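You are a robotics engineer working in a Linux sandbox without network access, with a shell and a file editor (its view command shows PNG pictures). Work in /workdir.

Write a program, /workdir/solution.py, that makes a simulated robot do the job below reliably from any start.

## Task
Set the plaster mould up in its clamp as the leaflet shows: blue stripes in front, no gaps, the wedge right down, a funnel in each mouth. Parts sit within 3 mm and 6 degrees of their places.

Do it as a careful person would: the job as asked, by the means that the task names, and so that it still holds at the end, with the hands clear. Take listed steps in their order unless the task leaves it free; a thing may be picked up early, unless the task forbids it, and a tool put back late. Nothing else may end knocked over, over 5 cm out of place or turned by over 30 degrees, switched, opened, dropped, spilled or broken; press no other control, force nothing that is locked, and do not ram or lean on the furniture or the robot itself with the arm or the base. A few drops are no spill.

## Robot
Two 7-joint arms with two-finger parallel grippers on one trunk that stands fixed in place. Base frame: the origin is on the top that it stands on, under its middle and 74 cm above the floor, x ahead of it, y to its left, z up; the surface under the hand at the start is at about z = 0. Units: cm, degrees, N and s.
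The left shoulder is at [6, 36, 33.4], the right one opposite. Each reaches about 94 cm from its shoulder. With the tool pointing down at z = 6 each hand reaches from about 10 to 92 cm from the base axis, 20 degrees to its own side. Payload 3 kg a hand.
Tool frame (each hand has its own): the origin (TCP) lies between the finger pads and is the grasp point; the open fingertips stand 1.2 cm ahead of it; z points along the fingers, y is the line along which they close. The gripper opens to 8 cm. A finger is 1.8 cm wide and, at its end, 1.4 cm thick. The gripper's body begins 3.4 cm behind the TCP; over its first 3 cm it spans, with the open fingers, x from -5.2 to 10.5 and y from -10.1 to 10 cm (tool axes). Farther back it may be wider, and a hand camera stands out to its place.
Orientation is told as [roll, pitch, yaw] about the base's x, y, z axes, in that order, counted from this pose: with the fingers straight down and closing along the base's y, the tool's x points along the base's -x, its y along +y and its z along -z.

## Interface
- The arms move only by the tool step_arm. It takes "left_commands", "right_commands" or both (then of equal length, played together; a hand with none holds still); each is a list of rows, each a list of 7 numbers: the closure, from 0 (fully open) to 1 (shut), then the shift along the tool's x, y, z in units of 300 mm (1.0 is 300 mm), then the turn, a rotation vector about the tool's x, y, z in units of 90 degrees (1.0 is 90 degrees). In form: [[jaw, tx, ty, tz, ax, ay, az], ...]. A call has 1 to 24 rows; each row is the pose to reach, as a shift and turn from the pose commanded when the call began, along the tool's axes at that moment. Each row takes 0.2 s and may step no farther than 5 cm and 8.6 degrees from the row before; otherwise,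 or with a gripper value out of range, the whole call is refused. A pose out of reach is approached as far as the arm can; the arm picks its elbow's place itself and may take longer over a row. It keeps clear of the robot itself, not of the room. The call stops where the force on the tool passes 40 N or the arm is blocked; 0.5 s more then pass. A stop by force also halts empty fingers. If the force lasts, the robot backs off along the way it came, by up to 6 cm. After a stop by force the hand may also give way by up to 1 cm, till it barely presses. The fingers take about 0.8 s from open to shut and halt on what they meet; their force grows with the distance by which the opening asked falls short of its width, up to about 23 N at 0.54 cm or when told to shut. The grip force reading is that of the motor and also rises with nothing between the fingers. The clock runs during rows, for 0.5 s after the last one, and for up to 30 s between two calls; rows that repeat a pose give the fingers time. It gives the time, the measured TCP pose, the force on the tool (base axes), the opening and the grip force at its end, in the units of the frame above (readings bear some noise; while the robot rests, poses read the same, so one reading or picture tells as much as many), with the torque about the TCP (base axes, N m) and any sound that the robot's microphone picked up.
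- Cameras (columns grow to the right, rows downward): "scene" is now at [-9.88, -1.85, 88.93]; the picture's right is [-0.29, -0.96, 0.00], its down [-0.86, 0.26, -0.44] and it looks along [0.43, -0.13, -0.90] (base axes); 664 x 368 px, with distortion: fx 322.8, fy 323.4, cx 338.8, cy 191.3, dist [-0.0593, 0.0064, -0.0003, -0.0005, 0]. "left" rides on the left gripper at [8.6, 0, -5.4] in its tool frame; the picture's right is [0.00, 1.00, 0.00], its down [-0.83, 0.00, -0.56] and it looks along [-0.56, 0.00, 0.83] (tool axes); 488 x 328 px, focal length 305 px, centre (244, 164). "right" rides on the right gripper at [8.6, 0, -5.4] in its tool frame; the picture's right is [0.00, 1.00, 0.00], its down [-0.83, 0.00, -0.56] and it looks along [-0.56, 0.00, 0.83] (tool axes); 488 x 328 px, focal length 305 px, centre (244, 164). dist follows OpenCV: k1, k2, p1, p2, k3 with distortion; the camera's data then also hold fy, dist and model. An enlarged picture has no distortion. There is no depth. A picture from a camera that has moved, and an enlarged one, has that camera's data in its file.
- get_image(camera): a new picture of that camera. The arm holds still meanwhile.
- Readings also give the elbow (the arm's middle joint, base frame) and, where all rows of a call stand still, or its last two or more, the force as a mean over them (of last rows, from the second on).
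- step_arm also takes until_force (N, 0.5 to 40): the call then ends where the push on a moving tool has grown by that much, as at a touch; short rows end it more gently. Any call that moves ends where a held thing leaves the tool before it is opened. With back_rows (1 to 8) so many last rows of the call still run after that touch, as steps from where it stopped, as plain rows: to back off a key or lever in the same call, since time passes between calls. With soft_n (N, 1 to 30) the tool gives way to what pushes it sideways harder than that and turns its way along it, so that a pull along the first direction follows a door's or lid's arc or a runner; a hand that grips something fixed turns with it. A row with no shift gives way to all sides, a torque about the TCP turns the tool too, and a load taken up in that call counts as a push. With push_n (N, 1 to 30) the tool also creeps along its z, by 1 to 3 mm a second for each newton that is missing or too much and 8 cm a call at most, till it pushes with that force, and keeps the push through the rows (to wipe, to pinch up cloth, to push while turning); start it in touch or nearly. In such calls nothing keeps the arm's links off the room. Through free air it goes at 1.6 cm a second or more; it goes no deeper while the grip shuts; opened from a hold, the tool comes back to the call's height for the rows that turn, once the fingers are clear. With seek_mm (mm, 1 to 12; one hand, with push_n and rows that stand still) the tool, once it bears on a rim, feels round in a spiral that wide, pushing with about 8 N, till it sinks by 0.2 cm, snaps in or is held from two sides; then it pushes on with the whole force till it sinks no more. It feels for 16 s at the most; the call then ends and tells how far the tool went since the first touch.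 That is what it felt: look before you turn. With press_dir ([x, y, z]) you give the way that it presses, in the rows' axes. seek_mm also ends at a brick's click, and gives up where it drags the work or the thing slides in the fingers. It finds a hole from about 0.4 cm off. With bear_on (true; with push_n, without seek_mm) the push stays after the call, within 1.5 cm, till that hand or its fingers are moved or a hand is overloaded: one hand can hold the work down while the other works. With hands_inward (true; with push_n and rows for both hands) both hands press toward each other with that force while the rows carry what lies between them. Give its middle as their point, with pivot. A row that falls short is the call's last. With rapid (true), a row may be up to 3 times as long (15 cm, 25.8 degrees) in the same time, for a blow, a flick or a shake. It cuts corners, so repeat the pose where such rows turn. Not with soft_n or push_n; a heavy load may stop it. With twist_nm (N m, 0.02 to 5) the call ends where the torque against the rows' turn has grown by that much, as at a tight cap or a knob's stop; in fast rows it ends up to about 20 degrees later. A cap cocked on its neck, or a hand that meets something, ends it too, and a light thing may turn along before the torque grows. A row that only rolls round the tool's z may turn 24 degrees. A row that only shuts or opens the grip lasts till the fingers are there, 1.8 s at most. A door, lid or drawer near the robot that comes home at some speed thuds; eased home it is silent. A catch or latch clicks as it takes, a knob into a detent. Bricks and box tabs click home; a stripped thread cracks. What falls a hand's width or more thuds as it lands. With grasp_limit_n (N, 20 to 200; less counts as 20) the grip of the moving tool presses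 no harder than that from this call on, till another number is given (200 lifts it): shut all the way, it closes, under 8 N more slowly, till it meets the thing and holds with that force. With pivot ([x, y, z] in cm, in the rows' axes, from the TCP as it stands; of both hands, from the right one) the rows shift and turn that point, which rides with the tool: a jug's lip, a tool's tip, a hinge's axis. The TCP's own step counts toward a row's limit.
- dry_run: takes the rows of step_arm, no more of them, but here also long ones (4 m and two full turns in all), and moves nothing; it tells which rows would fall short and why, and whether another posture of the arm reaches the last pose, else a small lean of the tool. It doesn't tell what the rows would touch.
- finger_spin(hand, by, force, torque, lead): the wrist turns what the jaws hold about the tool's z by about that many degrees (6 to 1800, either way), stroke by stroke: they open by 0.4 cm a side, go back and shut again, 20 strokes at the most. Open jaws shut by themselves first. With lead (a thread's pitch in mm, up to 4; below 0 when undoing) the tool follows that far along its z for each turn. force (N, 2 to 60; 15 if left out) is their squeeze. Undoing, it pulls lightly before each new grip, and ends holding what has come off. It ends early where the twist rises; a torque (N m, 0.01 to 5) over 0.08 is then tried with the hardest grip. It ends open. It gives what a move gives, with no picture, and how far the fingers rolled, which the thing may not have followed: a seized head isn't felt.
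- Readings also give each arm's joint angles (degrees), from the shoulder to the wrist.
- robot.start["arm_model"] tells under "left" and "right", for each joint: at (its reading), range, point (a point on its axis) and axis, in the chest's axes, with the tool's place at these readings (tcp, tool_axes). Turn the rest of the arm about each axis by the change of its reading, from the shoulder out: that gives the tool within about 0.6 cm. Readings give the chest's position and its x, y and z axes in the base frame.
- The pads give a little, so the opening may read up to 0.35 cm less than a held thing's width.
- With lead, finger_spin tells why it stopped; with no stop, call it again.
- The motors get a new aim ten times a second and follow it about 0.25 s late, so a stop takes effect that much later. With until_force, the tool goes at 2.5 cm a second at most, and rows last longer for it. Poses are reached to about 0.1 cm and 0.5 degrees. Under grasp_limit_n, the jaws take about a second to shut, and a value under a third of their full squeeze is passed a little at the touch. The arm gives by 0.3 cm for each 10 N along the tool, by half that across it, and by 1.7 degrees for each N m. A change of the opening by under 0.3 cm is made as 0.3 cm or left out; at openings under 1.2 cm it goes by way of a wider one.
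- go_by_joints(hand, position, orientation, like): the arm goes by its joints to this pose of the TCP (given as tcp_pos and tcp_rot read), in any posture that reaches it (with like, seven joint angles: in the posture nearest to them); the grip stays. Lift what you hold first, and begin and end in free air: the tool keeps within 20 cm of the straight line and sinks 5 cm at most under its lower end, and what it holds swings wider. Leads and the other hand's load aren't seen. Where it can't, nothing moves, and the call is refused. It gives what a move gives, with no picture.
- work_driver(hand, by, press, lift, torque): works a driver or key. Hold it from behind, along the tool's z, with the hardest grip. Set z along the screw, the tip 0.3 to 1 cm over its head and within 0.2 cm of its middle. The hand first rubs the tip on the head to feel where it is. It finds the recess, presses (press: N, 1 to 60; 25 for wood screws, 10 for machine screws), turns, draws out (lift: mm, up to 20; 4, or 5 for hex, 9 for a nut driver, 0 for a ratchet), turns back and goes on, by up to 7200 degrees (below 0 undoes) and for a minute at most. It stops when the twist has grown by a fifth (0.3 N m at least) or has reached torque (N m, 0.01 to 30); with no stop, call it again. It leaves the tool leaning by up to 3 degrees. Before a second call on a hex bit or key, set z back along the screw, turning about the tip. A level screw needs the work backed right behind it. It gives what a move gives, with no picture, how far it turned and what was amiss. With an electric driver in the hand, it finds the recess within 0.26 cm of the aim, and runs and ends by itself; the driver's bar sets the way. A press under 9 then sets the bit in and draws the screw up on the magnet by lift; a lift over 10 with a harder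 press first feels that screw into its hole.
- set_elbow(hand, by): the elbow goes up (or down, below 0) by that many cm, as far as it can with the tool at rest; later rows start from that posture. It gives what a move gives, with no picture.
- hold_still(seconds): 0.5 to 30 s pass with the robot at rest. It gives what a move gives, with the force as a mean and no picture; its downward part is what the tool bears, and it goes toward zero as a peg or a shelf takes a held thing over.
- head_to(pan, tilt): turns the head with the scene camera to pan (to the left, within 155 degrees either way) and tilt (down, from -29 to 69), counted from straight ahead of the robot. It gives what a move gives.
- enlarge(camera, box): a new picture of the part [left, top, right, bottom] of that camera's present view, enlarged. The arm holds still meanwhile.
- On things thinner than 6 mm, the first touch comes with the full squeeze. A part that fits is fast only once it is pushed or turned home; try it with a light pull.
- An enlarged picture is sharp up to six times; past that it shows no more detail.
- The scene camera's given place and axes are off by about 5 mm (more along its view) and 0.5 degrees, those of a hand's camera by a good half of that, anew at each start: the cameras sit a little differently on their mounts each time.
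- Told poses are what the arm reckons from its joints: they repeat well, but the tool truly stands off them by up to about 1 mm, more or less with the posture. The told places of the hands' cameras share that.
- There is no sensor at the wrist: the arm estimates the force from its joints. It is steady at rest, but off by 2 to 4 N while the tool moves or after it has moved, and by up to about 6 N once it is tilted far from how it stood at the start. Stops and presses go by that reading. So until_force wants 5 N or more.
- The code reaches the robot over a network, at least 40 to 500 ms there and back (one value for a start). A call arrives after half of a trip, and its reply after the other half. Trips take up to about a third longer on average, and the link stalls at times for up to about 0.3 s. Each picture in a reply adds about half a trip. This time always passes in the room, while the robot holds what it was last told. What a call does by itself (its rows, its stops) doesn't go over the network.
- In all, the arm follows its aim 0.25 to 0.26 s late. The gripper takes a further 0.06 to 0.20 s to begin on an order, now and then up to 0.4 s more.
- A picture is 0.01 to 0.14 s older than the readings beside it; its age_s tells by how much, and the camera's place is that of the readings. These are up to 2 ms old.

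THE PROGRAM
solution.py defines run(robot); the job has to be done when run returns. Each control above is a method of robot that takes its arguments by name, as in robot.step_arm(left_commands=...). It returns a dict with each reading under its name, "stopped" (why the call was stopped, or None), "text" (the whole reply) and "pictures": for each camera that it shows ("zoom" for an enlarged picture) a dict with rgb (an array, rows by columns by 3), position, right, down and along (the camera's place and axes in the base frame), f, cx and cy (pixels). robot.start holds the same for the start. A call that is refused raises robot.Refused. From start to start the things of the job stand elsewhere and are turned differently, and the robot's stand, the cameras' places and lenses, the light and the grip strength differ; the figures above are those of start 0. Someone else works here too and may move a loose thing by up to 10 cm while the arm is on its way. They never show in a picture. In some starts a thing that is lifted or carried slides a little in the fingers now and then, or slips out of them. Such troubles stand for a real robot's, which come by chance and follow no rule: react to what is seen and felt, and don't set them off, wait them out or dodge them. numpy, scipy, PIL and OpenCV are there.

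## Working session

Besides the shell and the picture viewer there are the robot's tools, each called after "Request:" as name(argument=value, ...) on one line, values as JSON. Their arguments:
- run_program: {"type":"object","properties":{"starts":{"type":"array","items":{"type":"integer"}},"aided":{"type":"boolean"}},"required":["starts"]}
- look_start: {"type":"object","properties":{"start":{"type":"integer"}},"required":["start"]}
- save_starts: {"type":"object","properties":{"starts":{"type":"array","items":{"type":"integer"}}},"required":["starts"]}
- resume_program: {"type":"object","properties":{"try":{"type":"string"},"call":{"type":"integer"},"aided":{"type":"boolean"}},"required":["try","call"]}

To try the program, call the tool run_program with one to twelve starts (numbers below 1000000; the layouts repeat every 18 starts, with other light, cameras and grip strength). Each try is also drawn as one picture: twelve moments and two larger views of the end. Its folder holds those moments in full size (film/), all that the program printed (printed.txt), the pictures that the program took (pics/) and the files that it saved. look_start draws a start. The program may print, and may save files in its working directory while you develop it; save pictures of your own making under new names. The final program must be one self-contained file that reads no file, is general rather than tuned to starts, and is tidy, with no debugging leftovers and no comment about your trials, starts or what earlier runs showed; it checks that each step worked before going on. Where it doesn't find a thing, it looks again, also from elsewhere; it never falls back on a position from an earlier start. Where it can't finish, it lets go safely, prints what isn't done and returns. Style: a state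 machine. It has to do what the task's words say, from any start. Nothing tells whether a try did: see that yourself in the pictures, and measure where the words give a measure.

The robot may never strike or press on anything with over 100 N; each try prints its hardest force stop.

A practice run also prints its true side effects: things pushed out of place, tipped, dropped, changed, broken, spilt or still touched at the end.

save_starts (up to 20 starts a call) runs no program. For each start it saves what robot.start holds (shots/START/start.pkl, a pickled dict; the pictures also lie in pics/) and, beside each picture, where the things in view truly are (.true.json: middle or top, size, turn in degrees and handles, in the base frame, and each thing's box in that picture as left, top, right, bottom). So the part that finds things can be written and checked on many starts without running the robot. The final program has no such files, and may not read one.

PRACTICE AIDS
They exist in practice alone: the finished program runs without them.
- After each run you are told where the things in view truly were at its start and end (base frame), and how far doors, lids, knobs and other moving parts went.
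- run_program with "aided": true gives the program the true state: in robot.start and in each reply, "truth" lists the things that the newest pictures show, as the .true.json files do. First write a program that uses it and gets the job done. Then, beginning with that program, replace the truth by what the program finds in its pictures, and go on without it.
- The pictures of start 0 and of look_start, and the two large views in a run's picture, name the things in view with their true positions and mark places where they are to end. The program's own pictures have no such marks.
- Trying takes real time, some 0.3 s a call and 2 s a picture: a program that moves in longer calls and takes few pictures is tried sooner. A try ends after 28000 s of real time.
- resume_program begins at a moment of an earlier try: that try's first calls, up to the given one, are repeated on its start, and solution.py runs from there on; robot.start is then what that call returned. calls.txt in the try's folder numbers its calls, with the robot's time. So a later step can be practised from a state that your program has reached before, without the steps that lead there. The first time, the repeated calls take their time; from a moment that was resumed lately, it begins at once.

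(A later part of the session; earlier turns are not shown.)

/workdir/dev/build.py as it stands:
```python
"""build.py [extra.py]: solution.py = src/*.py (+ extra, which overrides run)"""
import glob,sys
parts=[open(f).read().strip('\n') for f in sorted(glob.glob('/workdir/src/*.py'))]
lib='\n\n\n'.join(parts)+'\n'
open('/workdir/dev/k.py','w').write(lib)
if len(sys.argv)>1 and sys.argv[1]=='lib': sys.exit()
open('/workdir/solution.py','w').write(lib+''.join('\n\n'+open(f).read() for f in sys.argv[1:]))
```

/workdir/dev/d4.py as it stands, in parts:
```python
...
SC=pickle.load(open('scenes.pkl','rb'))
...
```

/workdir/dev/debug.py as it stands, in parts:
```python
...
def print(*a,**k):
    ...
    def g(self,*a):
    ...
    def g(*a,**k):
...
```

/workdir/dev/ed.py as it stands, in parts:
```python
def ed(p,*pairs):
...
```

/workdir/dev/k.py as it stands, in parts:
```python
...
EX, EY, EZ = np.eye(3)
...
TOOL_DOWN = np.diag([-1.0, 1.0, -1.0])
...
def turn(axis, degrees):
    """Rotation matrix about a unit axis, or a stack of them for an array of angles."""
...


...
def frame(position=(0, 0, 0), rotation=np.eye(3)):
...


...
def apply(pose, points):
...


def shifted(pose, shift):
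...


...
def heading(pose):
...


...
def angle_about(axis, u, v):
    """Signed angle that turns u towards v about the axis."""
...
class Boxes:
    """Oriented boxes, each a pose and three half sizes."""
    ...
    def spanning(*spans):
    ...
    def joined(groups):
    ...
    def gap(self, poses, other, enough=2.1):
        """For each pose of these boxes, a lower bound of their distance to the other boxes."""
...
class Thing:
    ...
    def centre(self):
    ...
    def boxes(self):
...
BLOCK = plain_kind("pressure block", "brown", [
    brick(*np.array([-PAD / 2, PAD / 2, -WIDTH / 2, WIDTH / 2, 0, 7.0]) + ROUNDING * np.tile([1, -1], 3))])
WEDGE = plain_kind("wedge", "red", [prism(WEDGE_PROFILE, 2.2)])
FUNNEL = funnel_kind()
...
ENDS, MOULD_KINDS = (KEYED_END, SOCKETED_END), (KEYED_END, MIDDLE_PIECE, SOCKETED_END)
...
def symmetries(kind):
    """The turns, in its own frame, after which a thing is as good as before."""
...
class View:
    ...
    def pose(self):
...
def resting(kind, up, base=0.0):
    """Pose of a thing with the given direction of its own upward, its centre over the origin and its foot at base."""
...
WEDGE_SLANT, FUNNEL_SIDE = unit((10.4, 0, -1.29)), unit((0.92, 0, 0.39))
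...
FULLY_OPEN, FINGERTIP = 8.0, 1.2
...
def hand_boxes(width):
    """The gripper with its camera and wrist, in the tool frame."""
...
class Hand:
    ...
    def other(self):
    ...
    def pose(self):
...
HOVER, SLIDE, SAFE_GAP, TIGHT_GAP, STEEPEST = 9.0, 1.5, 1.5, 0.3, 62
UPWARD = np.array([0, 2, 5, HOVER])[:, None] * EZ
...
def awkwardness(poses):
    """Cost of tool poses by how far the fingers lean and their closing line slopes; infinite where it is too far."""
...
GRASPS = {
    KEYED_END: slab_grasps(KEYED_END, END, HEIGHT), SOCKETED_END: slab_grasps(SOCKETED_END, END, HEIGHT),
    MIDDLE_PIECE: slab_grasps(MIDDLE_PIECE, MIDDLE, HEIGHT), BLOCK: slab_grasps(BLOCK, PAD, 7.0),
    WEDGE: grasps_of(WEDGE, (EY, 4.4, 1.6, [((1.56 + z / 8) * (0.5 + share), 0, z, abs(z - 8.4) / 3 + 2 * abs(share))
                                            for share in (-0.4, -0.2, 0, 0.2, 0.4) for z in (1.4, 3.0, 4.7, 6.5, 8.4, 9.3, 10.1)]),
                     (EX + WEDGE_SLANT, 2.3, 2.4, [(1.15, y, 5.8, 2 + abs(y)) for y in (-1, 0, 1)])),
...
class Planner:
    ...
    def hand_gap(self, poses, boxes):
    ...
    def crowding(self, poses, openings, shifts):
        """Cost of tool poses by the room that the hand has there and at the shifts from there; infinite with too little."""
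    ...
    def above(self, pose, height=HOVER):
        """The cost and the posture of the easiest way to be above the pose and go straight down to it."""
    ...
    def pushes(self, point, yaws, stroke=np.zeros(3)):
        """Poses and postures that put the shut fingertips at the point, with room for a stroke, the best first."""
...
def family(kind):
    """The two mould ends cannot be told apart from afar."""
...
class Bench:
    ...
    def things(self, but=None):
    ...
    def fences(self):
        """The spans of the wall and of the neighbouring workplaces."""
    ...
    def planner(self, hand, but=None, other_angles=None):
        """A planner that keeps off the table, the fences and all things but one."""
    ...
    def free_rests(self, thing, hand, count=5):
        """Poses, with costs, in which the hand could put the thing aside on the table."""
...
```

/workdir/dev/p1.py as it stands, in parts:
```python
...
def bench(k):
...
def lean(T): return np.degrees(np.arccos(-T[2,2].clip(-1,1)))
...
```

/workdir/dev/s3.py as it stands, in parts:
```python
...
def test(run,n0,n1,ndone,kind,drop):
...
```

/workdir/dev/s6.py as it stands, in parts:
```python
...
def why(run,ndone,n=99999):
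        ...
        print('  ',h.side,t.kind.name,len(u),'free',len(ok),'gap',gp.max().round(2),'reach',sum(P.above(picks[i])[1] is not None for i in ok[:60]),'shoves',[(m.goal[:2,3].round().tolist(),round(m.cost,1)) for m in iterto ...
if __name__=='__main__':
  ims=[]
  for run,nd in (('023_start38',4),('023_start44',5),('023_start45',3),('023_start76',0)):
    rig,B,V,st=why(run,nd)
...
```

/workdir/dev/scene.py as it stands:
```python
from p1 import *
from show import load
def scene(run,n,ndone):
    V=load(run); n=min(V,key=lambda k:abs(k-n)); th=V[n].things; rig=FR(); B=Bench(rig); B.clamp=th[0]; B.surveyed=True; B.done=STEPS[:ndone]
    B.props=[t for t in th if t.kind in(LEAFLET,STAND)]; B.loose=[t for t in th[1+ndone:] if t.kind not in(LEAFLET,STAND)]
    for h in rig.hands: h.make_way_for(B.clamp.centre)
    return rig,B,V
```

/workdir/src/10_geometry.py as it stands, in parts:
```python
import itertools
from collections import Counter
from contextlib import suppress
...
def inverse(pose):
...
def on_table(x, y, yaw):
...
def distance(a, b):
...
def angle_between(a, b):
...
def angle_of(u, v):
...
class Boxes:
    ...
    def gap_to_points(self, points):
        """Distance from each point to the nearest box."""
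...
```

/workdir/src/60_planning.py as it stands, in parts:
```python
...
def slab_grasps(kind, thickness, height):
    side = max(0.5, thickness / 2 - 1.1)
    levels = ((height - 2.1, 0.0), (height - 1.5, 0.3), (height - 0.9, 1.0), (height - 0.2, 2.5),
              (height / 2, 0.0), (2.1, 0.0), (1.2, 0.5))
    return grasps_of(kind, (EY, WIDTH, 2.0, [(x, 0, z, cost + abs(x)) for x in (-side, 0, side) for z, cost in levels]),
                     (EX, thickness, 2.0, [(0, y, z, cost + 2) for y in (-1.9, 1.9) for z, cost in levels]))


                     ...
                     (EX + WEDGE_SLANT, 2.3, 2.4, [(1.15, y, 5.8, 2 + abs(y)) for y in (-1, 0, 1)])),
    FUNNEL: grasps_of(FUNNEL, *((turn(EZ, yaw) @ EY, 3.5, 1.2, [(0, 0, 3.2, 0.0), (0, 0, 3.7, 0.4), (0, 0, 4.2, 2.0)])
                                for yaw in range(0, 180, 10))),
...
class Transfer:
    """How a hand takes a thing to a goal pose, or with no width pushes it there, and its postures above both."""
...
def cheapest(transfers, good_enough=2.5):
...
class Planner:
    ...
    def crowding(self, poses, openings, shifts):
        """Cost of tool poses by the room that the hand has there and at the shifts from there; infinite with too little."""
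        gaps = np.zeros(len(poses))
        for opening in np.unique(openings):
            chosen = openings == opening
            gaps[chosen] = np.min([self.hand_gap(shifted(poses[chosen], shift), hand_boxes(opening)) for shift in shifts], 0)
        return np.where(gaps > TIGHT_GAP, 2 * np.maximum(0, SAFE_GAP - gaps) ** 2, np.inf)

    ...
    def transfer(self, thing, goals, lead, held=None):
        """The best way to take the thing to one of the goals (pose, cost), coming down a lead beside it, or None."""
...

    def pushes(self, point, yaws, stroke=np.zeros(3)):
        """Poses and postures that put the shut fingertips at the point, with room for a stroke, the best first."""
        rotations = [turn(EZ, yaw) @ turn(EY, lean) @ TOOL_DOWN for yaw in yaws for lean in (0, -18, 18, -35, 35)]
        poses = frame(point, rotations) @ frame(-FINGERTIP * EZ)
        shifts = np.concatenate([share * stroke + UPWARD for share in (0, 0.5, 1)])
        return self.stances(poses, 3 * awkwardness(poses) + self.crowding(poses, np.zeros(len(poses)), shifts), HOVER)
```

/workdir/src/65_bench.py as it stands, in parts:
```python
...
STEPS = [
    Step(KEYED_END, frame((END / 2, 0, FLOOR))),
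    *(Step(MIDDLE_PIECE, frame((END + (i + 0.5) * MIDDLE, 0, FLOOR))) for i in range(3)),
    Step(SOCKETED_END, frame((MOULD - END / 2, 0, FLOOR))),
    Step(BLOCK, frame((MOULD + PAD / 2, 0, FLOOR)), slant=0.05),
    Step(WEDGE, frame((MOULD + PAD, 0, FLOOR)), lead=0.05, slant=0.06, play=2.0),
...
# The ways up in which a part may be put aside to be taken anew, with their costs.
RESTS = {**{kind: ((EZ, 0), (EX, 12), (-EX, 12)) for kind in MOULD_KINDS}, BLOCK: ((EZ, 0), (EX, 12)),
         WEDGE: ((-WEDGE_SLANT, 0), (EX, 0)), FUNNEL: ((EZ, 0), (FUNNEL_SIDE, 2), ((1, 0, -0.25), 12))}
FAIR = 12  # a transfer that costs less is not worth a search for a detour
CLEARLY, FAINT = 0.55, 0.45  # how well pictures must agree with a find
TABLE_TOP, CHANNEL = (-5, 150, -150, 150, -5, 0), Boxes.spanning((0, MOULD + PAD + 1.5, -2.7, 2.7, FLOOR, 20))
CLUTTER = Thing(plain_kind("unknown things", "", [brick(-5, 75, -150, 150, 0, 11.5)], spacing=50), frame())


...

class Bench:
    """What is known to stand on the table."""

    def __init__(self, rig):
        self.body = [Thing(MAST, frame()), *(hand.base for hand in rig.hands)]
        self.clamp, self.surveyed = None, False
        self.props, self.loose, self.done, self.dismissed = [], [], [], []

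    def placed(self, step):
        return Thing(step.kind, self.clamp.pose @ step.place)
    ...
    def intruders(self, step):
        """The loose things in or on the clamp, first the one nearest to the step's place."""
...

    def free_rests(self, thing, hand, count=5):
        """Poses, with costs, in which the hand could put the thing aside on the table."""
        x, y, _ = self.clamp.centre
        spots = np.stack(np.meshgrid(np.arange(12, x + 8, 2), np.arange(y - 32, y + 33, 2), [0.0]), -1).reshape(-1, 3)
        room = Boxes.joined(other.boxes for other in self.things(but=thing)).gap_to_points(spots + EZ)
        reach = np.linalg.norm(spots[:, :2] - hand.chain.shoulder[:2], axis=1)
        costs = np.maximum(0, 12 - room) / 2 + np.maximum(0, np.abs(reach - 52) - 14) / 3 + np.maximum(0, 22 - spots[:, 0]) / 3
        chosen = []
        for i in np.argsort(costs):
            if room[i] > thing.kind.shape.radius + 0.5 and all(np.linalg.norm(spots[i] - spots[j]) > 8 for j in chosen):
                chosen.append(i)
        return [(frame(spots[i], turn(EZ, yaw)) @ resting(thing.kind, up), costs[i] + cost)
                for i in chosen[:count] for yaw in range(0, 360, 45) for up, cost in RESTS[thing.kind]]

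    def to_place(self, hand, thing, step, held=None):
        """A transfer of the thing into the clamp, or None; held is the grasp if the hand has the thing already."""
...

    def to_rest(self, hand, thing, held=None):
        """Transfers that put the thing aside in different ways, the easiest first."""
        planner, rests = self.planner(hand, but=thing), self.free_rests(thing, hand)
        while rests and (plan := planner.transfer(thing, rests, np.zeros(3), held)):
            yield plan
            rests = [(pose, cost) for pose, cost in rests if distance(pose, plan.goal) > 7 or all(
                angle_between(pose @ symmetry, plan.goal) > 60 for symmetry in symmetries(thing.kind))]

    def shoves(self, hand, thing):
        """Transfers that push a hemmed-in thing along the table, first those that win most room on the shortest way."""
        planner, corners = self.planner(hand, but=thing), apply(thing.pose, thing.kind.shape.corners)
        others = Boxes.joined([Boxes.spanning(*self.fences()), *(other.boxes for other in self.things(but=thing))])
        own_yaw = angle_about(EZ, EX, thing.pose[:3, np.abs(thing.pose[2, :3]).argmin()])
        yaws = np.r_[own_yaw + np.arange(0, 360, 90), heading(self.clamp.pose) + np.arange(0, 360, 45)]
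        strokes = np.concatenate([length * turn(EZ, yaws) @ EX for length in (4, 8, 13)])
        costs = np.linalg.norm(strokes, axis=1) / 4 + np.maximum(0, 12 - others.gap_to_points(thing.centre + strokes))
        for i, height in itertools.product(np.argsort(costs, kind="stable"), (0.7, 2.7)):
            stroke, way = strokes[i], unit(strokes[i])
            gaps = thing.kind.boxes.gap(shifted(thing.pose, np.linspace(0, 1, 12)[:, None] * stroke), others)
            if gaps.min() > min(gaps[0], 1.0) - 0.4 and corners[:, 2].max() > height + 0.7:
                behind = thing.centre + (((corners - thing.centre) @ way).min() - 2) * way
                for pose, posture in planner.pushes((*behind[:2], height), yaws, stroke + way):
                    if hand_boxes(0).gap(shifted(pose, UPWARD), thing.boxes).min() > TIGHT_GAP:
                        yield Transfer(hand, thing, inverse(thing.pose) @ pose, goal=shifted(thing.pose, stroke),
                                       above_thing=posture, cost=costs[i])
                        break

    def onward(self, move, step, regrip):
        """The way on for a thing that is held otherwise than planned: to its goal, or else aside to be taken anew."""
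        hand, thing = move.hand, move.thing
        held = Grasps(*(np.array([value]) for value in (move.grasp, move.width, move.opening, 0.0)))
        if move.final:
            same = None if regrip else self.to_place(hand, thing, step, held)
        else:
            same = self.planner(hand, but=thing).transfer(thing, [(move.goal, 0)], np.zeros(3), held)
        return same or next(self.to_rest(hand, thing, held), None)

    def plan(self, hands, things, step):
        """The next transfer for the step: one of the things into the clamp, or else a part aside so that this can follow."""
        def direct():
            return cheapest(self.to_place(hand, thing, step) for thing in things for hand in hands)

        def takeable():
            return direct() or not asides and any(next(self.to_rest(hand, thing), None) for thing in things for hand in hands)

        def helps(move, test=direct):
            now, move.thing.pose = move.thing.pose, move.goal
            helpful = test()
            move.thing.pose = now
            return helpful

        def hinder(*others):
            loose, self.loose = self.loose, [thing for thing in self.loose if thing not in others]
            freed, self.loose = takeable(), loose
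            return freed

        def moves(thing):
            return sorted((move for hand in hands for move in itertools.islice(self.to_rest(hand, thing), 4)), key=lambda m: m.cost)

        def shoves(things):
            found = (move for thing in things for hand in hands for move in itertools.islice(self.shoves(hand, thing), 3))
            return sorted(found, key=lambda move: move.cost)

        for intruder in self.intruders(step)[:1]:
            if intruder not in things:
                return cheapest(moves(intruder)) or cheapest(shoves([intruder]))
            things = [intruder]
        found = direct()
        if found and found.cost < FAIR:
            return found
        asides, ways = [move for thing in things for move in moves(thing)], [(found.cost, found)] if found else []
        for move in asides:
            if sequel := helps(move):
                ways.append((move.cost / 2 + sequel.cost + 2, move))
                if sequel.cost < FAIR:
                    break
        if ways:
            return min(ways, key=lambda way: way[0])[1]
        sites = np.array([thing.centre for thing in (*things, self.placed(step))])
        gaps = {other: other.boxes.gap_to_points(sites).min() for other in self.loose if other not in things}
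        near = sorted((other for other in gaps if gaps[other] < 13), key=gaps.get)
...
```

```bash
cd /workdir/dev; python3 build.py lib 2>/dev/null || (cd ..; python3 dev/build.py lib); cat > s7.py <<'E'
from s6 import *
def probe(rig,B,t):
    print('up in own frame',t.pose[2,:3].round(2),t.centre.round(1))
    for h in rig.hands:
        P=B.planner(h,but=t); g=GRASPS[t.kind]; picks=t.pose@g.poses; c=g.costs+awkwardness(picks); u=np.flatnonzero(np.isfinite(c))
        c[u]+=P.crowding(picks[u],g.openings[u],UPWARD); u=np.flatnonzero(np.isfinite(c))
        rests=B.free_rests(t,h); print(h.side,len(u),'spots',sorted({(*p[:2,3].round(-0).tolist(),round(k,1)) for p,k in rests[::24]}))
        for up in (EZ,EX,-EX,EY,-EY):
            R=resting(t.kind,up); pl=R@g.poses[u]; a=awkwardness(pl); gp=hand_boxes(7.6).gap(pl,Boxes.spanning((-50,50,-50,50,-5,0)))
            ok=u[np.isfinite(a)&(gp>TIGHT_GAP)]
            print('   up',up,len(ok),'reach',sum(P.above(picks[i])[1] is not None for i in ok[:80]), sorted({(round(lean(picks[i])),round(lean(R@g.poses[i]))) for i in ok})[:12])
if __name__=='__main__':
  for run,nd in (('023_start38',4),('023_start76',0),('023_start39',0)):
    rig,B,V,st=why(run,nd)
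    for t in B.loose:
        if family(t.kind) is family(st.kind) and t.pose[2,2]<.9: probe(rig,B,t)
E
python3 s7.py
```

```text
023_start38 [('clam', 39.5, 3.9, 3.9)] [('leaf', 60.4, 7.1, 12.6), ('funn', 27.1, 0.6, 1.3), ('wedg', 30.5, -8.5, 5.7), ('sock', 49.2, -4.2, 4.0), ('pres', 39.4, -26.9, 2.8)]
up in own frame [ 0.  0. -1.] [49.2 -4.2  4. ]
left 109 spots [(16.0, -10.0, np.float64(2.3)), (20.0, -18.0, np.float64(1.2)), (26.0, -24.0, np.float64(0.0)), (42.0, 28.0, np.float64(2.3)), (44.0, 36.0, np.float64(0.2))]
   up [0. 0. 1.] 0 reach 0 []
   up [1. 0. 0.] 0 reach 0 []
   up [-1. -0. -0.] 0 reach 0 []
   up [0. 1. 0.] 0 reach 0 []
   up [-0. -1. -0.] 5 reach 4 [(30, 60), (35, 55), (40, 50), (45, 45)]
right 109 spots [(20.0, 20.0, np.float64(2.2)), (24.0, 34.0, np.float64(2.7)), (26.0, 26.0, np.float64(0.0)), (32.0, 32.0, np.float64(2.3)), (46.0, -18.0, np.float64(2.2))]
   up [0. 0. 1.] 0 reach 0 []
   up [1. 0. 0.] 0 reach 0 []
   up [-1. -0. -0.] 0 reach 0 []
   up [0. 1. 0.] 0 reach 0 []
   up [-0. -1. -0.] 5 reach 5 [(30, 60), (35, 55), (40, 50), (45, 45)]
023_start76 [('clam', 39.5, -46.1, 3.8)] [('leaf', 63.8, -43.9, 13.2), ('funn', 25.0, -38.7, 0.9), ('midd', 20.1, -74.4, 3.9), ('midd', 11.0, -52.3, 3.9), ('wedg', 38.5, -71.1, 0.8), ('midd', 12.3, -15.6, 3.9), ('pres', 41.1, -81.6, 3.5), ('sock', 50.0, -31.9, 3.9), ('keye', 29.0, -33.3, 3.9)]
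up in own frame [ 0.  0. -1.] [ 29.  -33.3   3.9]
left 88 spots [(26.0, -14.0, np.float64(0.5)), (34.0, -22.0, np.float64(1.5)), (36.0, -14.0, np.float64(0.0)), (44.0, -22.0, np.float64(3.0)), (46.0, -14.0, np.float64(0.0))]
   up [0. 0. 1.] 0 reach 0 []
   up [1. 0. 0.] 0 reach 0 []
   up [-1. -0. -0.] 0 reach 0 []
   up [0. 1. 0.] 8 reach 8 [(40, 50), (45, 45), (50, 40), (55, 35), (60, 30)]
   up [-0. -1. -0.] 0 reach 0 []
right 173 spots [(28.0, -66.0, np.float64(2.1)), (28.0, -14.0, np.float64(2.3)), (36.0, -16.0, np.float64(0.7)), (42.0, -22.0, np.float64(1.9)), (44.0, -14.0, np.float64(0.0))]
   up [0. 0. 1.] 0 reach 0 []
   up [1. 0. 0.] 0 reach 0 []
   up [-1. -0. -0.] 0 reach 0 []
   up [0. 1. 0.] 10 reach 8 [(30, 60), (35, 55), (40, 50), (45, 45), (50, 40), (55, 35), (60, 30)]
   up [-0. -1. -0.] 0 reach 0 []
023_start39 [('clam', 39.6, -11.0, 3.9)] [('funn', 27.6, -11.7, 1.4), ('leaf', 62.0, -6.3, 12.8), ('sock', 41.0, 9.6, 3.9), ('midd', 45.6, -43.5, 3.9), ('midd', 32.9, -28.9, 3.9), ('wedg', 27.2, -21.4, 5.7), ('pres', 49.9, -6.5, 3.5), ('midd', 44.4, 23.9, 3.9), ('keye', 24.0, 21.1, 1.9)]
up in own frame [-1.  0.  0.] [24.  21.1  1.9]
left 253 spots [(14.0, -15.0, np.float64(3.3)), (16.0, -7.0, np.float64(3.6)), (22.0, -31.0, np.float64(3.0)), (30.0, 19.0, np.float64(3.1)), (32.0, 7.0, np.float64(3.2))]
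   up [0. 0. 1.] 0 reach 0 []
   up [1. 0. 0.] 0 reach 0 []
   up [-1. -0. -0.] 132 reach 26 [(0, 0), (5, 5), (10, 10), (15, 15), (20, 20), (25, 25), (30, 30), (35, 35), (40, 40), (45, 45)]
   up [0. 1. 0.] 0 reach 0 []
   up [-0. -1. -0.] 0 reach 0 []
right 251 spots [(18.0, 15.0, np.float64(2.7)), (24.0, 21.0, np.float64(0.0)), (30.0, 11.0, np.float64(2.7)), (32.0, 19.0, np.float64(1.0)), (46.0, -33.0, np.float64(2.2))]
   up [0. 0. 1.] 0 reach 0 []
   up [1. 0. 0.] 0 reach 0 []
   up [-1. -0. -0.] 130 reach 63 [(0, 0), (5, 5), (10, 10), (15, 15), (20, 20), (25, 25), (30, 30), (35, 35), (40, 40), (45, 45)]
   up [0. 1. 0.] 0 reach 0 []
   up [-0. -1. -0.] 0 reach 0 []
```

```bash
cd /workdir; grep -n "def resting" -A14 src/45_finding.py; grep -n "WEDGE_SLANT\|FUNNEL_SIDE" src/*.py | head; cat dev/ed.py; sed -n 1,200p src/45_finding.py | grep -n "^def \|^[A-Z]" 
```

```text
7:def resting(kind, up, base=0.0):
8-    """Pose of a thing with the given direction of its own upward, its centre over the origin and its foot at base."""
9-    up = unit(up)
10-    rotation = turn(unit(np.cross(up, EZ)) if abs(up[2]) < 1 else EX, angle_of(up, EZ))
11-    x, y, _ = rotation @ kind.shape.centre
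12-    return frame((-x, -y, base - (kind.shape.corners @ rotation[2]).min()), rotation)
13-
14-
15-class Template:
16-    """The level outline by which a thing that rests one way up is known from above."""
17-
18-    def __init__(self, kind, up=EZ, base=0.0, level=None, band=0.8, yaws=(0, 360), tries=2, odds=1.0, bare=()):
19-        self.kind, self.pose, self.tries, self.odds, shape = kind, resting(kind, up, base), tries, odds, kind.shape
20-        self.bare = apply(self.pose, np.reshape(bare, (-1, 3)))[:, :2]
21-        points, skin, rotation = apply(self.pose, shape.points), apply(self.pose, shape.skin), self.pose[:3, :3]
src/45_finding.py:88:WEDGE_SLANT, FUNNEL_SIDE = unit((10.4, 0, -1.29)), unit((0.92, 0, 0.39))
src/45_finding.py:93:    Template(WEDGE, base=0.5), Template(WEDGE, -WEDGE_SLANT), Template(FUNNEL, base=0.9, yaws=ROUND, tries=8),
src/45_finding.py:94:    Template(FUNNEL, FUNNEL_SIDE, level=1.8, band=1.8, tries=4, odds=0.9),
src/60_planning.py:55:                     (EX + WEDGE_SLANT, 2.3, 2.4, [(1.15, y, 5.8, 2 + abs(y)) for y in (-1, 0, 1)])),
src/65_bench.py:24:         WEDGE: ((-WEDGE_SLANT, 0), (EX, 0)), FUNNEL: ((EZ, 0), (FUNNEL_SIDE, 2), ((1, 0, -0.25), 12))}
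def ed(p,*pairs):
    p='/workdir/'+p; s=open(p).read()
    for a,b in zip(pairs[::2],pairs[1::2]):
        assert s.count(a)==1,(p,s.count(a),a); s=s.replace(a,b)
    open(p,'w').write(s)
3:CELL, DIRECTIONS = 0.25, 12
4:TABLE = np.array([(-4.0, 72.0), (-100.0, 100.0)])
7:def resting(kind, up, base=0.0):
87:FACING, HALF, ROUND = (-140, -40), (0, 180), (0, 1)
88:WEDGE_SLANT, FUNNEL_SIDE = unit((10.4, 0, -1.29)), unit((0.92, 0, 0.39))
89:TEMPLATES = [
102:def overlap(thing, others, allowed=0.7):
107:def settle_on(guess, view, cover):
117:def sightings(views, kinds, area, known, intrusion):
127:def discover(views, wanted, area, known, bar=0.45, credit=lambda thing: 1):
140:def tumbled(views, kind, area, known, credit):
164:def calibrate_on(clamp, eye, views, cover):
183:def relocate(thing, view, cover):
189:def settled(thing):
197:def held_pose(thing, view, tool, cover):
```

```bash
cd /workdir/dev; cat > s8.py <<'E'
from s6 import *
rig,B,V,st=why('023_start45',3)
t=[t for t in B.loose if t.kind is st.kind][0]; print(t.pose.round(2))
h=rig.hands[0]
planner, corners = B.planner(h, but=t), apply(t.pose, t.kind.shape.corners)
others = Boxes.joined([Boxes.spanning(*B.fences()), *(other.boxes for other in B.things(but=t))])
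own_yaw = angle_about(EZ, EX, t.pose[:3, np.abs(t.pose[2, :3]).argmin()])
yaws = np.r_[own_yaw + np.arange(0, 360, 90), heading(B.clamp.pose) + np.arange(0, 360, 45)]
for y in yaws:
    way=turn(EZ,y)@EX; stroke=8*way
    gaps = t.kind.boxes.gap(shifted(t.pose, np.linspace(0, 1, 12)[:, None] * stroke), others)
    behind = t.centre + (((corners - t.centre) @ way).min() - 2) * way
    out=[]
    for height in (.7,2.7,4):
        rotations = [turn(EZ, yaw) @ turn(EY, lean) @ TOOL_DOWN for yaw in yaws for lean in (0, -18, 18, -35, 35)]
        poses = frame((*behind[:2],height), rotations) @ frame(-FINGERTIP * EZ)
        shifts = np.concatenate([share * (stroke+way) + UPWARD for share in (0, 0.5, 1)])
        g=np.min([planner.hand_gap(shifted(poses,s),hand_boxes(0)) for s in shifts],0)
        out.append((g.max().round(2),len(planner.pushes((*behind[:2], height), yaws, stroke + way))))
    print(round(y),gaps[0].round(2),gaps.min().round(2),out)
E
python3 s8.py
```

```text
023_start45 [('clam', 34.5, -11.1, 3.9)] [('leaf', 54.5, -3.4, 12.5), ('funn', 24.3, -14.5, 1.0), ('sock', 28.8, 3.9, 3.9), ('pres', 27.3, -34.8, 3.5), ('wedg', 26.3, -24.0, 5.7), ('midd', 42.8, -9.8, 2.8)]
[[-0.98  0.01 -0.2  43.61]
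 [ 0.2   0.   -0.98 -5.94]
 [-0.01 -1.   -0.01  2.86]
 [ 0.    0.    0.    1.  ]]
168 1.45 -4.36 [(np.float64(-2.19), 0), (np.float64(-1.31), 0), (np.float64(-0.49), 0)]
258 1.45 -0.15 [(np.float64(-0.72), 0), (np.float64(0.26), 0), (np.float64(1.11), 4)]
348 1.45 -5.39 [(np.float64(-2.19), 0), (np.float64(-0.76), 0), (np.float64(-0.49), 0)]
438 1.45 0.21 [(np.float64(-0.28), 0), (np.float64(0.7), 2), (np.float64(1.35), 4)]
-90 1.45 1.31 [(np.float64(-0.02), 0), (np.float64(1.13), 2), (np.float64(1.77), 4)]
-45 1.45 -3.57 [(np.float64(-1.75), 0), (np.float64(-0.7), 0), (np.float64(-0.12), 0)]
0 1.45 -5.5 [(np.float64(-2.19), 0), (np.float64(-1.37), 0), (np.float64(-0.49), 0)]
45 1.45 -3.36 [(np.float64(-1.35), 0), (np.float64(-0.36), 0), (np.float64(0.28), 0)]
90 1.45 1.45 [(np.float64(-0.02), 0), (np.float64(1.07), 2), (np.float64(1.71), 4)]
135 1.45 -2.79 [(np.float64(-1.38), 0), (np.float64(-0.29), 0), (np.float64(0.35), 1)]
180 1.45 -4.37 [(np.float64(-2.19), 0), (np.float64(-0.8), 0), (np.float64(-0.49), 0)]
225 1.45 -2.08 [(np.float64(-1.71), 0), (np.float64(-0.45), 0), (np.float64(0.19), 0)]
```

```bash
cd /workdir/dev; cp -r ../src /tmp/src_before_flip; cat > /tmp/e.py <<'E'
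from ed import ed
ed('src/10_geometry.py','import itertools\n','import heapq\nimport itertools\n')
ed('src/60_planning.py',
'''    side = max(0.5, thickness / 2 - 1.1)
''','''    sides = [(0, 0)] + [(sign * x, x) for x in (0.5, 1.0) for sign in (-1, 1)]
''',
'''[(x, 0, z, cost + abs(x)) for x in (-side, 0, side) for z, cost in levels]),
                     (EX, thickness, 2.0, [(0, y, z, cost + 2) for y in (-1.9, 1.9) for z, cost in levels]))''',
'''[(x, 0, z, cost + 4 * off / thickness) for x, off in sides for z, cost in levels]),
                     (EX, thickness, 2.0, [(0, y, z, cost + 2) for y in (-1.9, 1.9) for z, cost in levels]))''',
'''(EX + WEDGE_SLANT, 2.3, 2.4, [(1.15, y, 5.8, 2 + abs(y)) for y in (-1, 0, 1)])),''',
'''(EX + WEDGE_SLANT, 2.5, 2.4, [(0.78 + z / 16, y, z, 2 + abs(y)) for y in (-1, 0, 1) for z in (5.8, 9.7)])),''')
ed('src/65_bench.py',
'''RESTS = {**{kind: ((EZ, 0), (EX, 12), (-EX, 12)) for kind in MOULD_KINDS}, BLOCK: ((EZ, 0), (EX, 12)),
         WEDGE: ((-WEDGE_SLANT, 0), (EX, 0)), FUNNEL: ((EZ, 0), (FUNNEL_SIDE, 2), ((1, 0, -0.25), 12))}
''','''RESTS = {
    **{kind: ((EZ, 0), (EX, 12), (-EX, 12), (EY, 14), (-EY, 14), (-EZ, 24)) for kind in MOULD_KINDS},
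    BLOCK: ((EZ, 0), (EY, 12), (EX, 14)),
    WEDGE: ((-WEDGE_SLANT, 0), (EX, 0), (EY, 12), (-EY, 12), (-EZ, 24)),
    FUNNEL: ((EZ, 0), (FUNNEL_SIDE, 2), ((1, 0, -0.25), 12), (-EZ, 24)),
}
''',
'''class Bench:
''','''def turns_lacking(kind, pose):
    """How many quarter turns a thing lacks to be upright."""
    return round(min(angle_of(EZ, (pose @ symmetry)[:3, 2]) for symmetry in symmetries(kind)) / 90)


class Bench:
''',
'''    def free_rests(self, thing, hand, count=5):
        """Poses, with costs, in which the hand could put the thing aside on the table."""''',
'''    def free_spots(self, thing, hand, count=5):
        """Frames on the table, with costs, at which the hand could put the thing aside."""''',
'''        return [(frame(spots[i], turn(EZ, yaw)) @ resting(thing.kind, up), costs[i] + cost)
                for i in chosen[:count] for yaw in range(0, 360, 45) for up, cost in RESTS[thing.kind]]
''','''        return [(frame(spots[i], turn(EZ, yaw)), costs[i]) for i in chosen[:count] for yaw in range(0, 360, 45)]
''',
'''    def to_rest(self, hand, thing, held=None):
        """Transfers that put the thing aside in different ways, the easiest first."""
        planner, rests = self.planner(hand, but=thing), self.free_rests(thing, hand)
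        while rests and (plan := planner.transfer(thing, rests, np.zeros(3), held)):
            yield plan
            rests = [(pose, cost) for pose, cost in rests if distance(pose, plan.goal) > 7 or all(
                angle_between(pose @ symmetry, plan.goal) > 60 for symmetry in symmetries(thing.kind))]
''','''    def to_rest(self, hands, thing, turns=range(3), held=None):
        """Transfers that put the thing aside in different ways, lacking one of these numbers of turns, the easiest first."""
        def transfers(hand, lie, more):
            planner = self.planner(hand, but=thing)
            rests = [(spot @ lie, cost + more) for spot, cost in self.free_spots(thing, hand)]
            while rests and (plan := planner.transfer(thing, rests, np.zeros(3), held)):
                yield plan
                rests = [(pose, cost) for pose, cost in rests if distance(pose, plan.goal) > 7 or all(
                    angle_between(pose @ symmetry, plan.goal) > 60 for symmetry in symmetries(thing.kind))]

        lies = [(resting(thing.kind, up), cost) for up, cost in RESTS[thing.kind]]
        ways = [transfers(hand, lie, cost) for hand in hands for lie, cost in lies if turns_lacking(thing.kind, lie) in turns]
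        return heapq.merge(*ways, key=lambda move: move.cost)
''',
'''        for i, height in itertools.product(np.argsort(costs, kind="stable"), (0.7, 2.7)):
''','''        for i in np.argsort(costs, kind="stable"):
''',
'''            if gaps.min() > min(gaps[0], 1.0) - 0.4 and corners[:, 2].max() > height + 0.7:
                behind = thing.centre + (((corners - thing.centre) @ way).min() - 2) * way
                for pose, posture in planner.pushes((*behind[:2], height), yaws, stroke + way):
                    if hand_boxes(0).gap(shifted(pose, UPWARD), thing.boxes).min() > TIGHT_GAP:
                        yield Transfer(hand, thing, inverse(thing.pose) @ pose, goal=shifted(thing.pose, stroke),
                                       above_thing=posture, cost=costs[i])
                        break
''','''            if gaps.min() > min(gaps[0], 1.0) - 0.4:
                back = (thing.centre + ((corners - thing.centre) @ way).min() * way) * (1, 1, 0)
                points = [back - off * way + z * EZ for z in (0.7, 2.7, 4.2) for off in (1.6, 3.1) if z < corners[:, 2].max() - 0.7]
                stances = (stance for point in points for stance in planner.pushes(point, yaws, stroke + way, thing))
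                for pose, posture in itertools.islice(stances, 1):
                    yield Transfer(hand, thing, inverse(thing.pose) @ pose, goal=shifted(thing.pose, stroke),
                                   above_thing=posture, cost=costs[i])
''',
'''next(self.to_rest(hand, thing, held), None)''','''next(self.to_rest([hand], thing, held=held), None)''')
ed('src/60_planning.py',
'''    def pushes(self, point, yaws, stroke=np.zeros(3)):
        """Poses and postures that put the shut fingertips at the point, with room for a stroke, the best first."""''',
'''    def pushes(self, point, yaws, stroke=np.zeros(3), beside=None):
        """Poses and postures that put the shut fingertips at a point beside a thing, with room for a stroke, the best first."""''',
'''        shifts = np.concatenate([share * stroke + UPWARD for share in (0, 0.5, 1)])
''','''        if beside:
            poses = poses[np.min([hand_boxes(0).gap(shifted(poses, up), beside.boxes) for up in UPWARD], 0) > TIGHT_GAP]
        shifts = np.concatenate([share * stroke + UPWARD for share in (0, 0.5, 1)])
''',
'''        gaps = np.zeros(len(poses))
''','''        gaps = np.zeros(len(poses))
''')
s=open('/workdir/src/65_bench.py').read()
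i=s.index('    def plan(self, hands, things, step):')
s=s[:i]+'''    def plan(self, hands, things, step):
        """The next transfer for the step: one of the things into the clamp, or else a move that brings this nearer."""
        def direct():
            return cheapest(self.to_place(hand, thing, step) for thing in things for hand in hands)

        def asides(things, changes, count):
            """The easiest ways to put one of the things aside so that the turns that it lacks change by one of these."""
            ways = (self.to_rest(hands, thing, np.add(turns_lacking(thing.kind, thing.pose), changes)) for thing in things)
            return itertools.islice(heapq.merge(*ways, key=lambda move: move.cost), count)

        def advances():
            return direct() or next(asides(things, -1, 1), None)

        def takeable():
            return advances() or not movable and next(asides(things, 0, 1), None)

        def helps(move, test=advances):
            now, move.thing.pose = move.thing.pose, move.goal
            helpful = test()
            move.thing.pose = now
            return helpful

        def hinder(*others):
            loose, self.loose = self.loose, [thing for thing in self.loose if thing not in others]
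            freed, self.loose = takeable(), loose
            return freed

        def shoves(things):
            found = (move for thing in things for hand in hands for move in itertools.islice(self.shoves(hand, thing), 4))
            return sorted(found, key=lambda move: move.cost)

        for intruder in self.intruders(step)[:1]:
            if intruder not in things:
                return next(self.to_rest(hands, intruder), None) or cheapest(shoves([intruder]))
            things = [intruder]
        found = direct()
        if found and found.cost < FAIR:
            return found
        movable, ways = list(asides(things, (-1, 0, 1), 8 * len(things))), [(found.cost, found)] if found else []
        for move in movable:
            if sequel := helps(move, direct):
                ways.append((move.cost / 2 + sequel.cost + 2, move))
                if sequel.cost < FAIR:
                    break
        if ways:
            return min(ways, key=lambda way: way[0])[1]
        if turnings := list(asides(things, -1, 8)):
            return next(filter(helps, turnings), turnings[0])
        sites = np.array([thing.centre for thing in (*things, self.placed(step))])
        gaps = {other: other.boxes.gap_to_points(sites).min() for other in self.loose if other not in things}
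        near = sorted((other for other in gaps if gaps[other] < 13), key=gaps.get)
        for move in filter(helps, list(asides(things, 0, 24))):
            return move
        for other in itertools.chain(filter(hinder, near), near) if near and hinder(*near) else ():
            moves = itertools.islice(self.to_rest(hands, other), 8)
            if clearings := [move for move in moves if all(distance(move.goal, thing.pose) > 11 for thing in (other, *things))]:
                return next(filter(helps, clearings), clearings[0])
        if movable:
            return movable[0]
        pushes = shoves(things)
        return next((move for move in pushes if helps(move, takeable)), cheapest(pushes))
'''
open('/workdir/src/65_bench.py','w').write(s)
E
cp /tmp/e.py e_tmp.py; python3 e_tmp.py; cd ..; python3 dev/build.py lib; cd dev
cat > p2.py <<'E'
# random drop scenes: offline plan sequences
from p1 import *
import pickle
UPS={'Z':EZ,'-Z':-EZ,'X':EX,'-X':-EX,'Y':EY,'-Y':-EY}
def make(seed):
    r=np.random.default_rng(seed); k=r.choice(sorted(SC)); rig,B=bench(k)
    n=r.choice(len(STEPS),p=np.array([2,1,1,1,2,2,2,.5,.5,.5,.5])/13)
    for st in STEPS[:n]:
        B.loose.remove([t for t in B.loose if t.kind is st.kind][0]); B.done.append(st)
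    st=STEPS[n]; t=[t for t in B.loose if t.kind is st.kind][0]; g=B.placed(st).centre
    others=Boxes.joined(o.boxes for o in B.things(but=t))
    while True:
        if st.kind is FUNNEL: name=r.choice(['-Z','side']); up=-EZ if name=='-Z' else FUNNEL_SIDE
        else:
            name=r.choice(list(UPS),p=[.15,.1,.22,.23,.15,.15]); up=UPS[name]
            if st.kind is WEDGE and name=='Z': continue
            if st.kind is WEDGE and name=='-X': up=-WEDGE_SLANT
        p=(g+r.normal(0,7,3)) if r.random()<.5 else t.centre+r.random()*(g-t.centre)+r.normal(0,5,3)
        if p[0]<0: continue
        for base in (0,):
            pose=on_table(p[0],p[1],r.uniform(0,360))@resting(st.kind,up,base)
            if st.kind.boxes.gap(pose,others)[0]>0.1: t.pose=pose; return k,rig,B,st,t,name
def case(seed):
    k,rig,B,st,t0,name=make(seed); T=time.time()
    loc=apply(inverse(B.clamp.pose),t0.centre).round().astype(int)
    line=f'{seed:3d} L{k} {st.kind.name[:4]}{STEPS.index(st)} {name} at{loc[:2]} '; ok=False
    for n in range(7):
        res=B.plan(rig.hands,[t0],st)
        if not res: break
        t=res.thing
        line+=f'[{"" if t is t0 else t.kind.name[:4]}{res.hand.side[0].upper()}{res.cost:.0f}'+(' push' if not res.width else '' if res.final else f' t{turns_lacking(t.kind,res.goal)}')+']'
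        if res.final: ok=True; break
        t.pose=res.goal
    return ok,line+(' ok' if ok else ' FAIL')+f' {time.time()-T:.0f}s'
if __name__=='__main__':
    from multiprocessing import Pool
    n=0;bad=[]; seeds=eval(sys.argv[1])
    with Pool(2) as p:
        for s,(ok,l) in zip(seeds,p.imap(case,seeds)):
            print(l,flush=True)
            if not ok: bad.append(s)
    print('failed',bad)
E
timeout 560 python3 p2.py "range(30)"
```

```text
multiprocessing.pool.RemoteTraceback: 
"""
Traceback (most recent call last):
  File "/workdir/dev/p2.py", line 28, in case
    res=B.plan(rig.hands,[t0],st)
  File "/workdir/dev/k.py", line 1664, in plan
    if turnings := list(asides(things, -1, 8)):
                        ~~~~~~^^^^^^^^^^^^^^^
  File "/workdir/dev/k.py", line 1626, in asides
    return itertools.islice(heapq.merge(*ways, key=lambda move: move.cost), count)
                            ~~~~~~~~~~~^^^^^^^^^^^^^^^^^^^^^^^^^^^^^^^^^^^
  File "/workdir/dev/k.py", line 1625, in <genexpr>
    ways = (self.to_rest(hands, thing, np.add(turns_lacking(thing.kind, thing.pose), changes)) for thing in things)
            ~~~~~~~~~~~~^^^^^^^^^^^^^^^^^^^^^^^^^^^^^^^^^^^^^^^^^^^^^^^^^^^^^^^^^^^^^^^^^^^^^^
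  File "/workdir/dev/k.py", line 1586, in to_rest
    ways = [transfers(hand, lie, cost) for hand in hands for lie, cost in lies if turns_lacking(thing.kind, lie) in turns]
                                                                                  ^^^^^^^^^^^^^^^^^^^^^^^^^^^^^^^^^^^^^^^
TypeError: argument of type 'numpy.int64' is not iterable
"""

The above exception was the direct cause of the following exception:

Traceback (most recent call last):
  File "/workdir/dev/p2.py", line 39, in <module>
    for s,(ok,l) in zip(seeds,p.imap(case,seeds)):
                    ~~~^^^^^^^^^^^^^^^^^^^^^^^^^^
TypeError: argument of type 'numpy.int64' is not iterable
```

```bash
cd /workdir/dev; sed -i 's/asides(things, -1, /asides(things, [-1], /; s/asides(things, 0, /asides(things, [0], /; s/asides(things, (-1, 0, 1), /asides(things, [-1, 0, 1], /' ../src/65_bench.py; (cd ..; python3 dev/build.py lib); timeout 570 python3 p2.py "range(40)"
```

```text
  0 L13 midd2 Y at[-10  -3] [R16 t1][R11 t0][R1] ok 49s
  1 L6 funn9 side at[ 5 -8] [L8 push][R8 t1][R9] ok 58s
  2 L13 midd2 -Y at[-15   1] [R9 t0][R2] ok 16s
  3 L13 midd2 -Z at[-10 -17] [R22 t1][R14 t0][R1] ok 33s
  4 L11 sock4 -Y at[13  8] [L9 push][L8 push][L8 push][L8 push][L8 push][L8 t0][L3] ok 46s
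  5 L9 wedg6 -Z at[31 -8] [L32 t2][R17 t1][L8] ok 46s
  6 L6 midd3 Y at[33 -2] [L18 t1][R10 t0][R3] ok 50s
  7 L16 funn8 -Z at[13 -7] [L10 push][L10 push][L9 push][L2 push][L1 push][L1 push][L1 push] FAIL 98s
  8 L11 funn10 -Z at[32 -3] [L2 push][L1 push][L1 push][L1 push][L1 push][L1 push][L1 push] FAIL 70s
  9 L5 midd2 -Z at[5 8] [L27 t2][L21 t1][L8 t0][L1] ok 67s
 10 L11 midd1 Y at[ 26 -10] [L17 t1][R10 t0][L1] ok 26s
 11 L1 sock4 -Y at[-10 -12] [R17 t1][L23 t0][R2] ok 63s
 12 L8 funn9 -Z at[ 5 13]  FAIL 9s
 13 L14 funn7 side at[-3 -7] [L3 push][R6 t1][R7] ok 54s
 14 L2 midd3 Y at[25  8] [L24 t1][R9 t0][presL3 t0][L1] ok 121s
 15 L16 wedg6 X at[ 33 -14] [L5 t1][R12] ok 21s
 16 L7 sock4 -Z at[-17 -14] [R19 t1][L12 t0][L2] ok 71s
 17 L11 midd1 Z at[ -1 -16] [R1] ok 2s
 18 L14 wedg6 -Y at[35  3] [L17 t1][L18] ok 24s
 19 L8 funn9 -Z at[11  9] [L8 push] FAIL 32s
 20 L14 sock4 -Z at[  6 -20] [R20 t1][R14 t0][R3] ok 53s
 21 L4 pres5 -Y at[50  5] [R8 t0][R5] ok 16s
 22 L11 midd1 Z at[15 -7] [L1] ok 0s
 23 L0 pres5 Z at[34  3] [R10] ok 1s
 24 L5 sock4 Y at[15  8] [L18 t1][R8 t0][R5] ok 33s
 25 L7 keye0 -Z at[-5  0] [R24 t1][R8 t0][R2] ok 37s
 26 L14 midd2 -Y at[ 22 -26] [L22 t1][R9 t0][R2] ok 26s
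```

```bash
cd /workdir/dev; cat > e_tmp.py <<'E'
from ed import ed
ed('src/65_bench.py',
'''        def transfers(hand, lie, more):
            planner = self.planner(hand, but=thing)
            rests = [(spot @ lie, cost + more) for spot, cost in self.free_spots(thing, hand)]
''','''        def transfers(planner, rests):
''',
'''        ways = [transfers(hand, lie, cost) for hand in hands for lie, cost in lies if turns_lacking(thing.kind, lie) in turns]
''','''        sites = [(self.planner(hand, but=thing), self.free_spots(thing, hand)) for hand in hands]
        ways = [transfers(planner, [(spot @ lie, cost + more) for spot, cost in spots])
                for planner, spots in sites for lie, more in lies if turns_lacking(thing.kind, lie) in turns]
''',
'for length in (4, 8, 13)','for length in (4, 8, 13, 20)',
'itertools.islice(self.shoves(hand, thing), 4)','itertools.islice(self.shoves(hand, thing), 10)')
ed('src/60_planning.py','[(0, 0, 3.2, 0.0), (0, 0, 3.7, 0.4), (0, 0, 4.2, 2.0)])','[(0, 0, z, cost) for z, cost in ((3.2, 0), (3.7, 0.4), (4.2, 2), (2.1, 4))])')
E
python3 e_tmp.py; (cd ..; python3 dev/build.py lib); cat > prof.py <<'E'
from p2 import *
import cProfile,pstats
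pr=cProfile.Profile(); pr.enable(); print(case(int(sys.argv[1]))); pr.disable(); pstats.Stats(pr).sort_stats('cumtime').print_stats(22)
E
(python3 prof.py 16 | cut -c1-130 | grep -v "^$" | sed 's#/workdir/dev/##') & python3 prof.py 8 | head -1; wait
```

```text
(True, ' 16 L7 sock4 -Z at[-17 -14] [R19 t1][L12 t0][L2] ok 76s')
         17118573 function calls (17118533 primitive calls) in 75.687 seconds
   Ordered by: cumulative time
   List reduced from 286 to 22 due to restriction <22>
   ncalls  tottime  percall  cumtime  percall filename:lineno(function)
        1    0.000    0.000   75.688   75.688 p2.py:23(case)
        3    0.001    0.000   75.681   25.227 k.py:1618(plan)
       77    0.268    0.003   75.346    0.979 k.py:1251(transfer)
       74    0.004    0.000   71.602    0.968 k.py:1577(transfers)
      231    0.117    0.001   45.150    0.195 k.py:1205(crowding)
      942    0.267    0.000   44.706    0.047 k.py:1195(hand_gap)
      965   24.756    0.026   36.637    0.038 k.py:132(gap)
     1437    0.157    0.000   29.027    0.020 k.py:1229(above)
    16929    0.193    0.000   20.419    0.001 k.py:1244(estimate)
     1543    0.061    0.000   16.432    0.011 k.py:1219(follow)
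    15221    0.454    0.000   12.863    0.001 k.py:179(links)
   109421    0.660    0.000   12.505    0.000 k.py:175(joint)
     3247    0.565    0.000   12.305    0.004 k.py:210(steered)
   116966    2.453    0.000   11.452    0.000 k.py:26(turn)
     8528    5.646    0.001   10.799    0.001 k.py:127(gap_to_points)
     3789    0.092    0.000    9.606    0.003 k.py:1199(arm_gap)
    35709    5.307    0.000    5.450    0.000 k.py:57(apply)
   124981    4.868    0.000    4.868    0.000 {method 'reduce' of 'numpy.ufunc' objects}
     1437    0.897    0.001    4.417    0.003 k.py:188(postures)
(True, '  8 L11 funn10 -Z at[32 -3] [L25 t1][L12 t1][R9] ok 132s')
```

```bash
cd /workdir/dev; cp k.py /tmp/k_keep.py; python3 p2.py "[4,7,12,19]+list(range(27,110))" > /tmp/p2.out 2>&1; grep -c " ok" /tmp/p2.out; grep "FAIL\|push\|failed" /tmp/p2.out
```

```text
Still running in the background as job /tmp/bash_jobs.1000/5558138c9bba (pid 8150).
```

```bash
sleep 500; wc -l /tmp/p2.out; grep "FAIL\|push\|failed" /tmp/p2.out
```

```text
88 /tmp/p2.out
  4 L11 sock4 -Y at[13  8] [L10 push][L17 t1][R7 t0][R3] ok 68s
 12 L8 funn9 -Z at[ 5 13]  FAIL 20s
 28 L9 funn8 side at[9 6] [L10 push][L12 push][L3 push][R7] ok 142s
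 29 L16 sock4 -X at[ 0 10]  FAIL 9s
 36 L5 sock4 -Y at[17  8] [L8 push][R12 t0][R8] ok 11s
 38 L3 midd2 X at[14  9]  FAIL 5s
 51 L5 midd2 X at[ 1 10]  FAIL 6s
 55 L16 funn7 side at[12 10] [L8 push][L11 push][R11] ok 239s
 63 L6 funn10 side at[20 10]  FAIL 19s
 71 L16 sock4 Y at[-3 11] [L5 push][L9 t0][L2] ok 16s
 76 L7 funn10 side at[9 8] [L7 push][L8 push][L12 t1][R9] ok 185s
 78 L11 funn8 side at[ 0 -8] [L4 push][R9 t1][L7] ok 46s
 82 L11 funn7 side at[ 7 -7] [L7 push][R6] ok 30s
 84 L9 funn8 -Z at[11  6] [L10 push][L10 push][L11 push][R27 t1][L13] ok 185s
 85 L9 sock4 -Y at[ 1 -6] [L5 push][R10 t0][R5] ok 23s
 89 L14 wedg6 X at[30  8] [L9 push][L9 push][L9 push] FAIL 49s
 93 L16 pres5 Y at[15 12] [L13 push][R10 t0][R5] ok 23s
 95 L6 funn8 side at[ 6 -8] [L5 push][R10] ok 33s
 96 L13 wedg6 -Y at[24  7] [L5 push][R16 t1][L12] ok 16s
105 L3 funn10 -Z at[ 3 10]  FAIL 14s
109 L7 wedg6 -X at[25 12] [L5 push][R3 t1][L8] ok 17s
failed [12, 29, 38, 51, 63, 89, 105]
```

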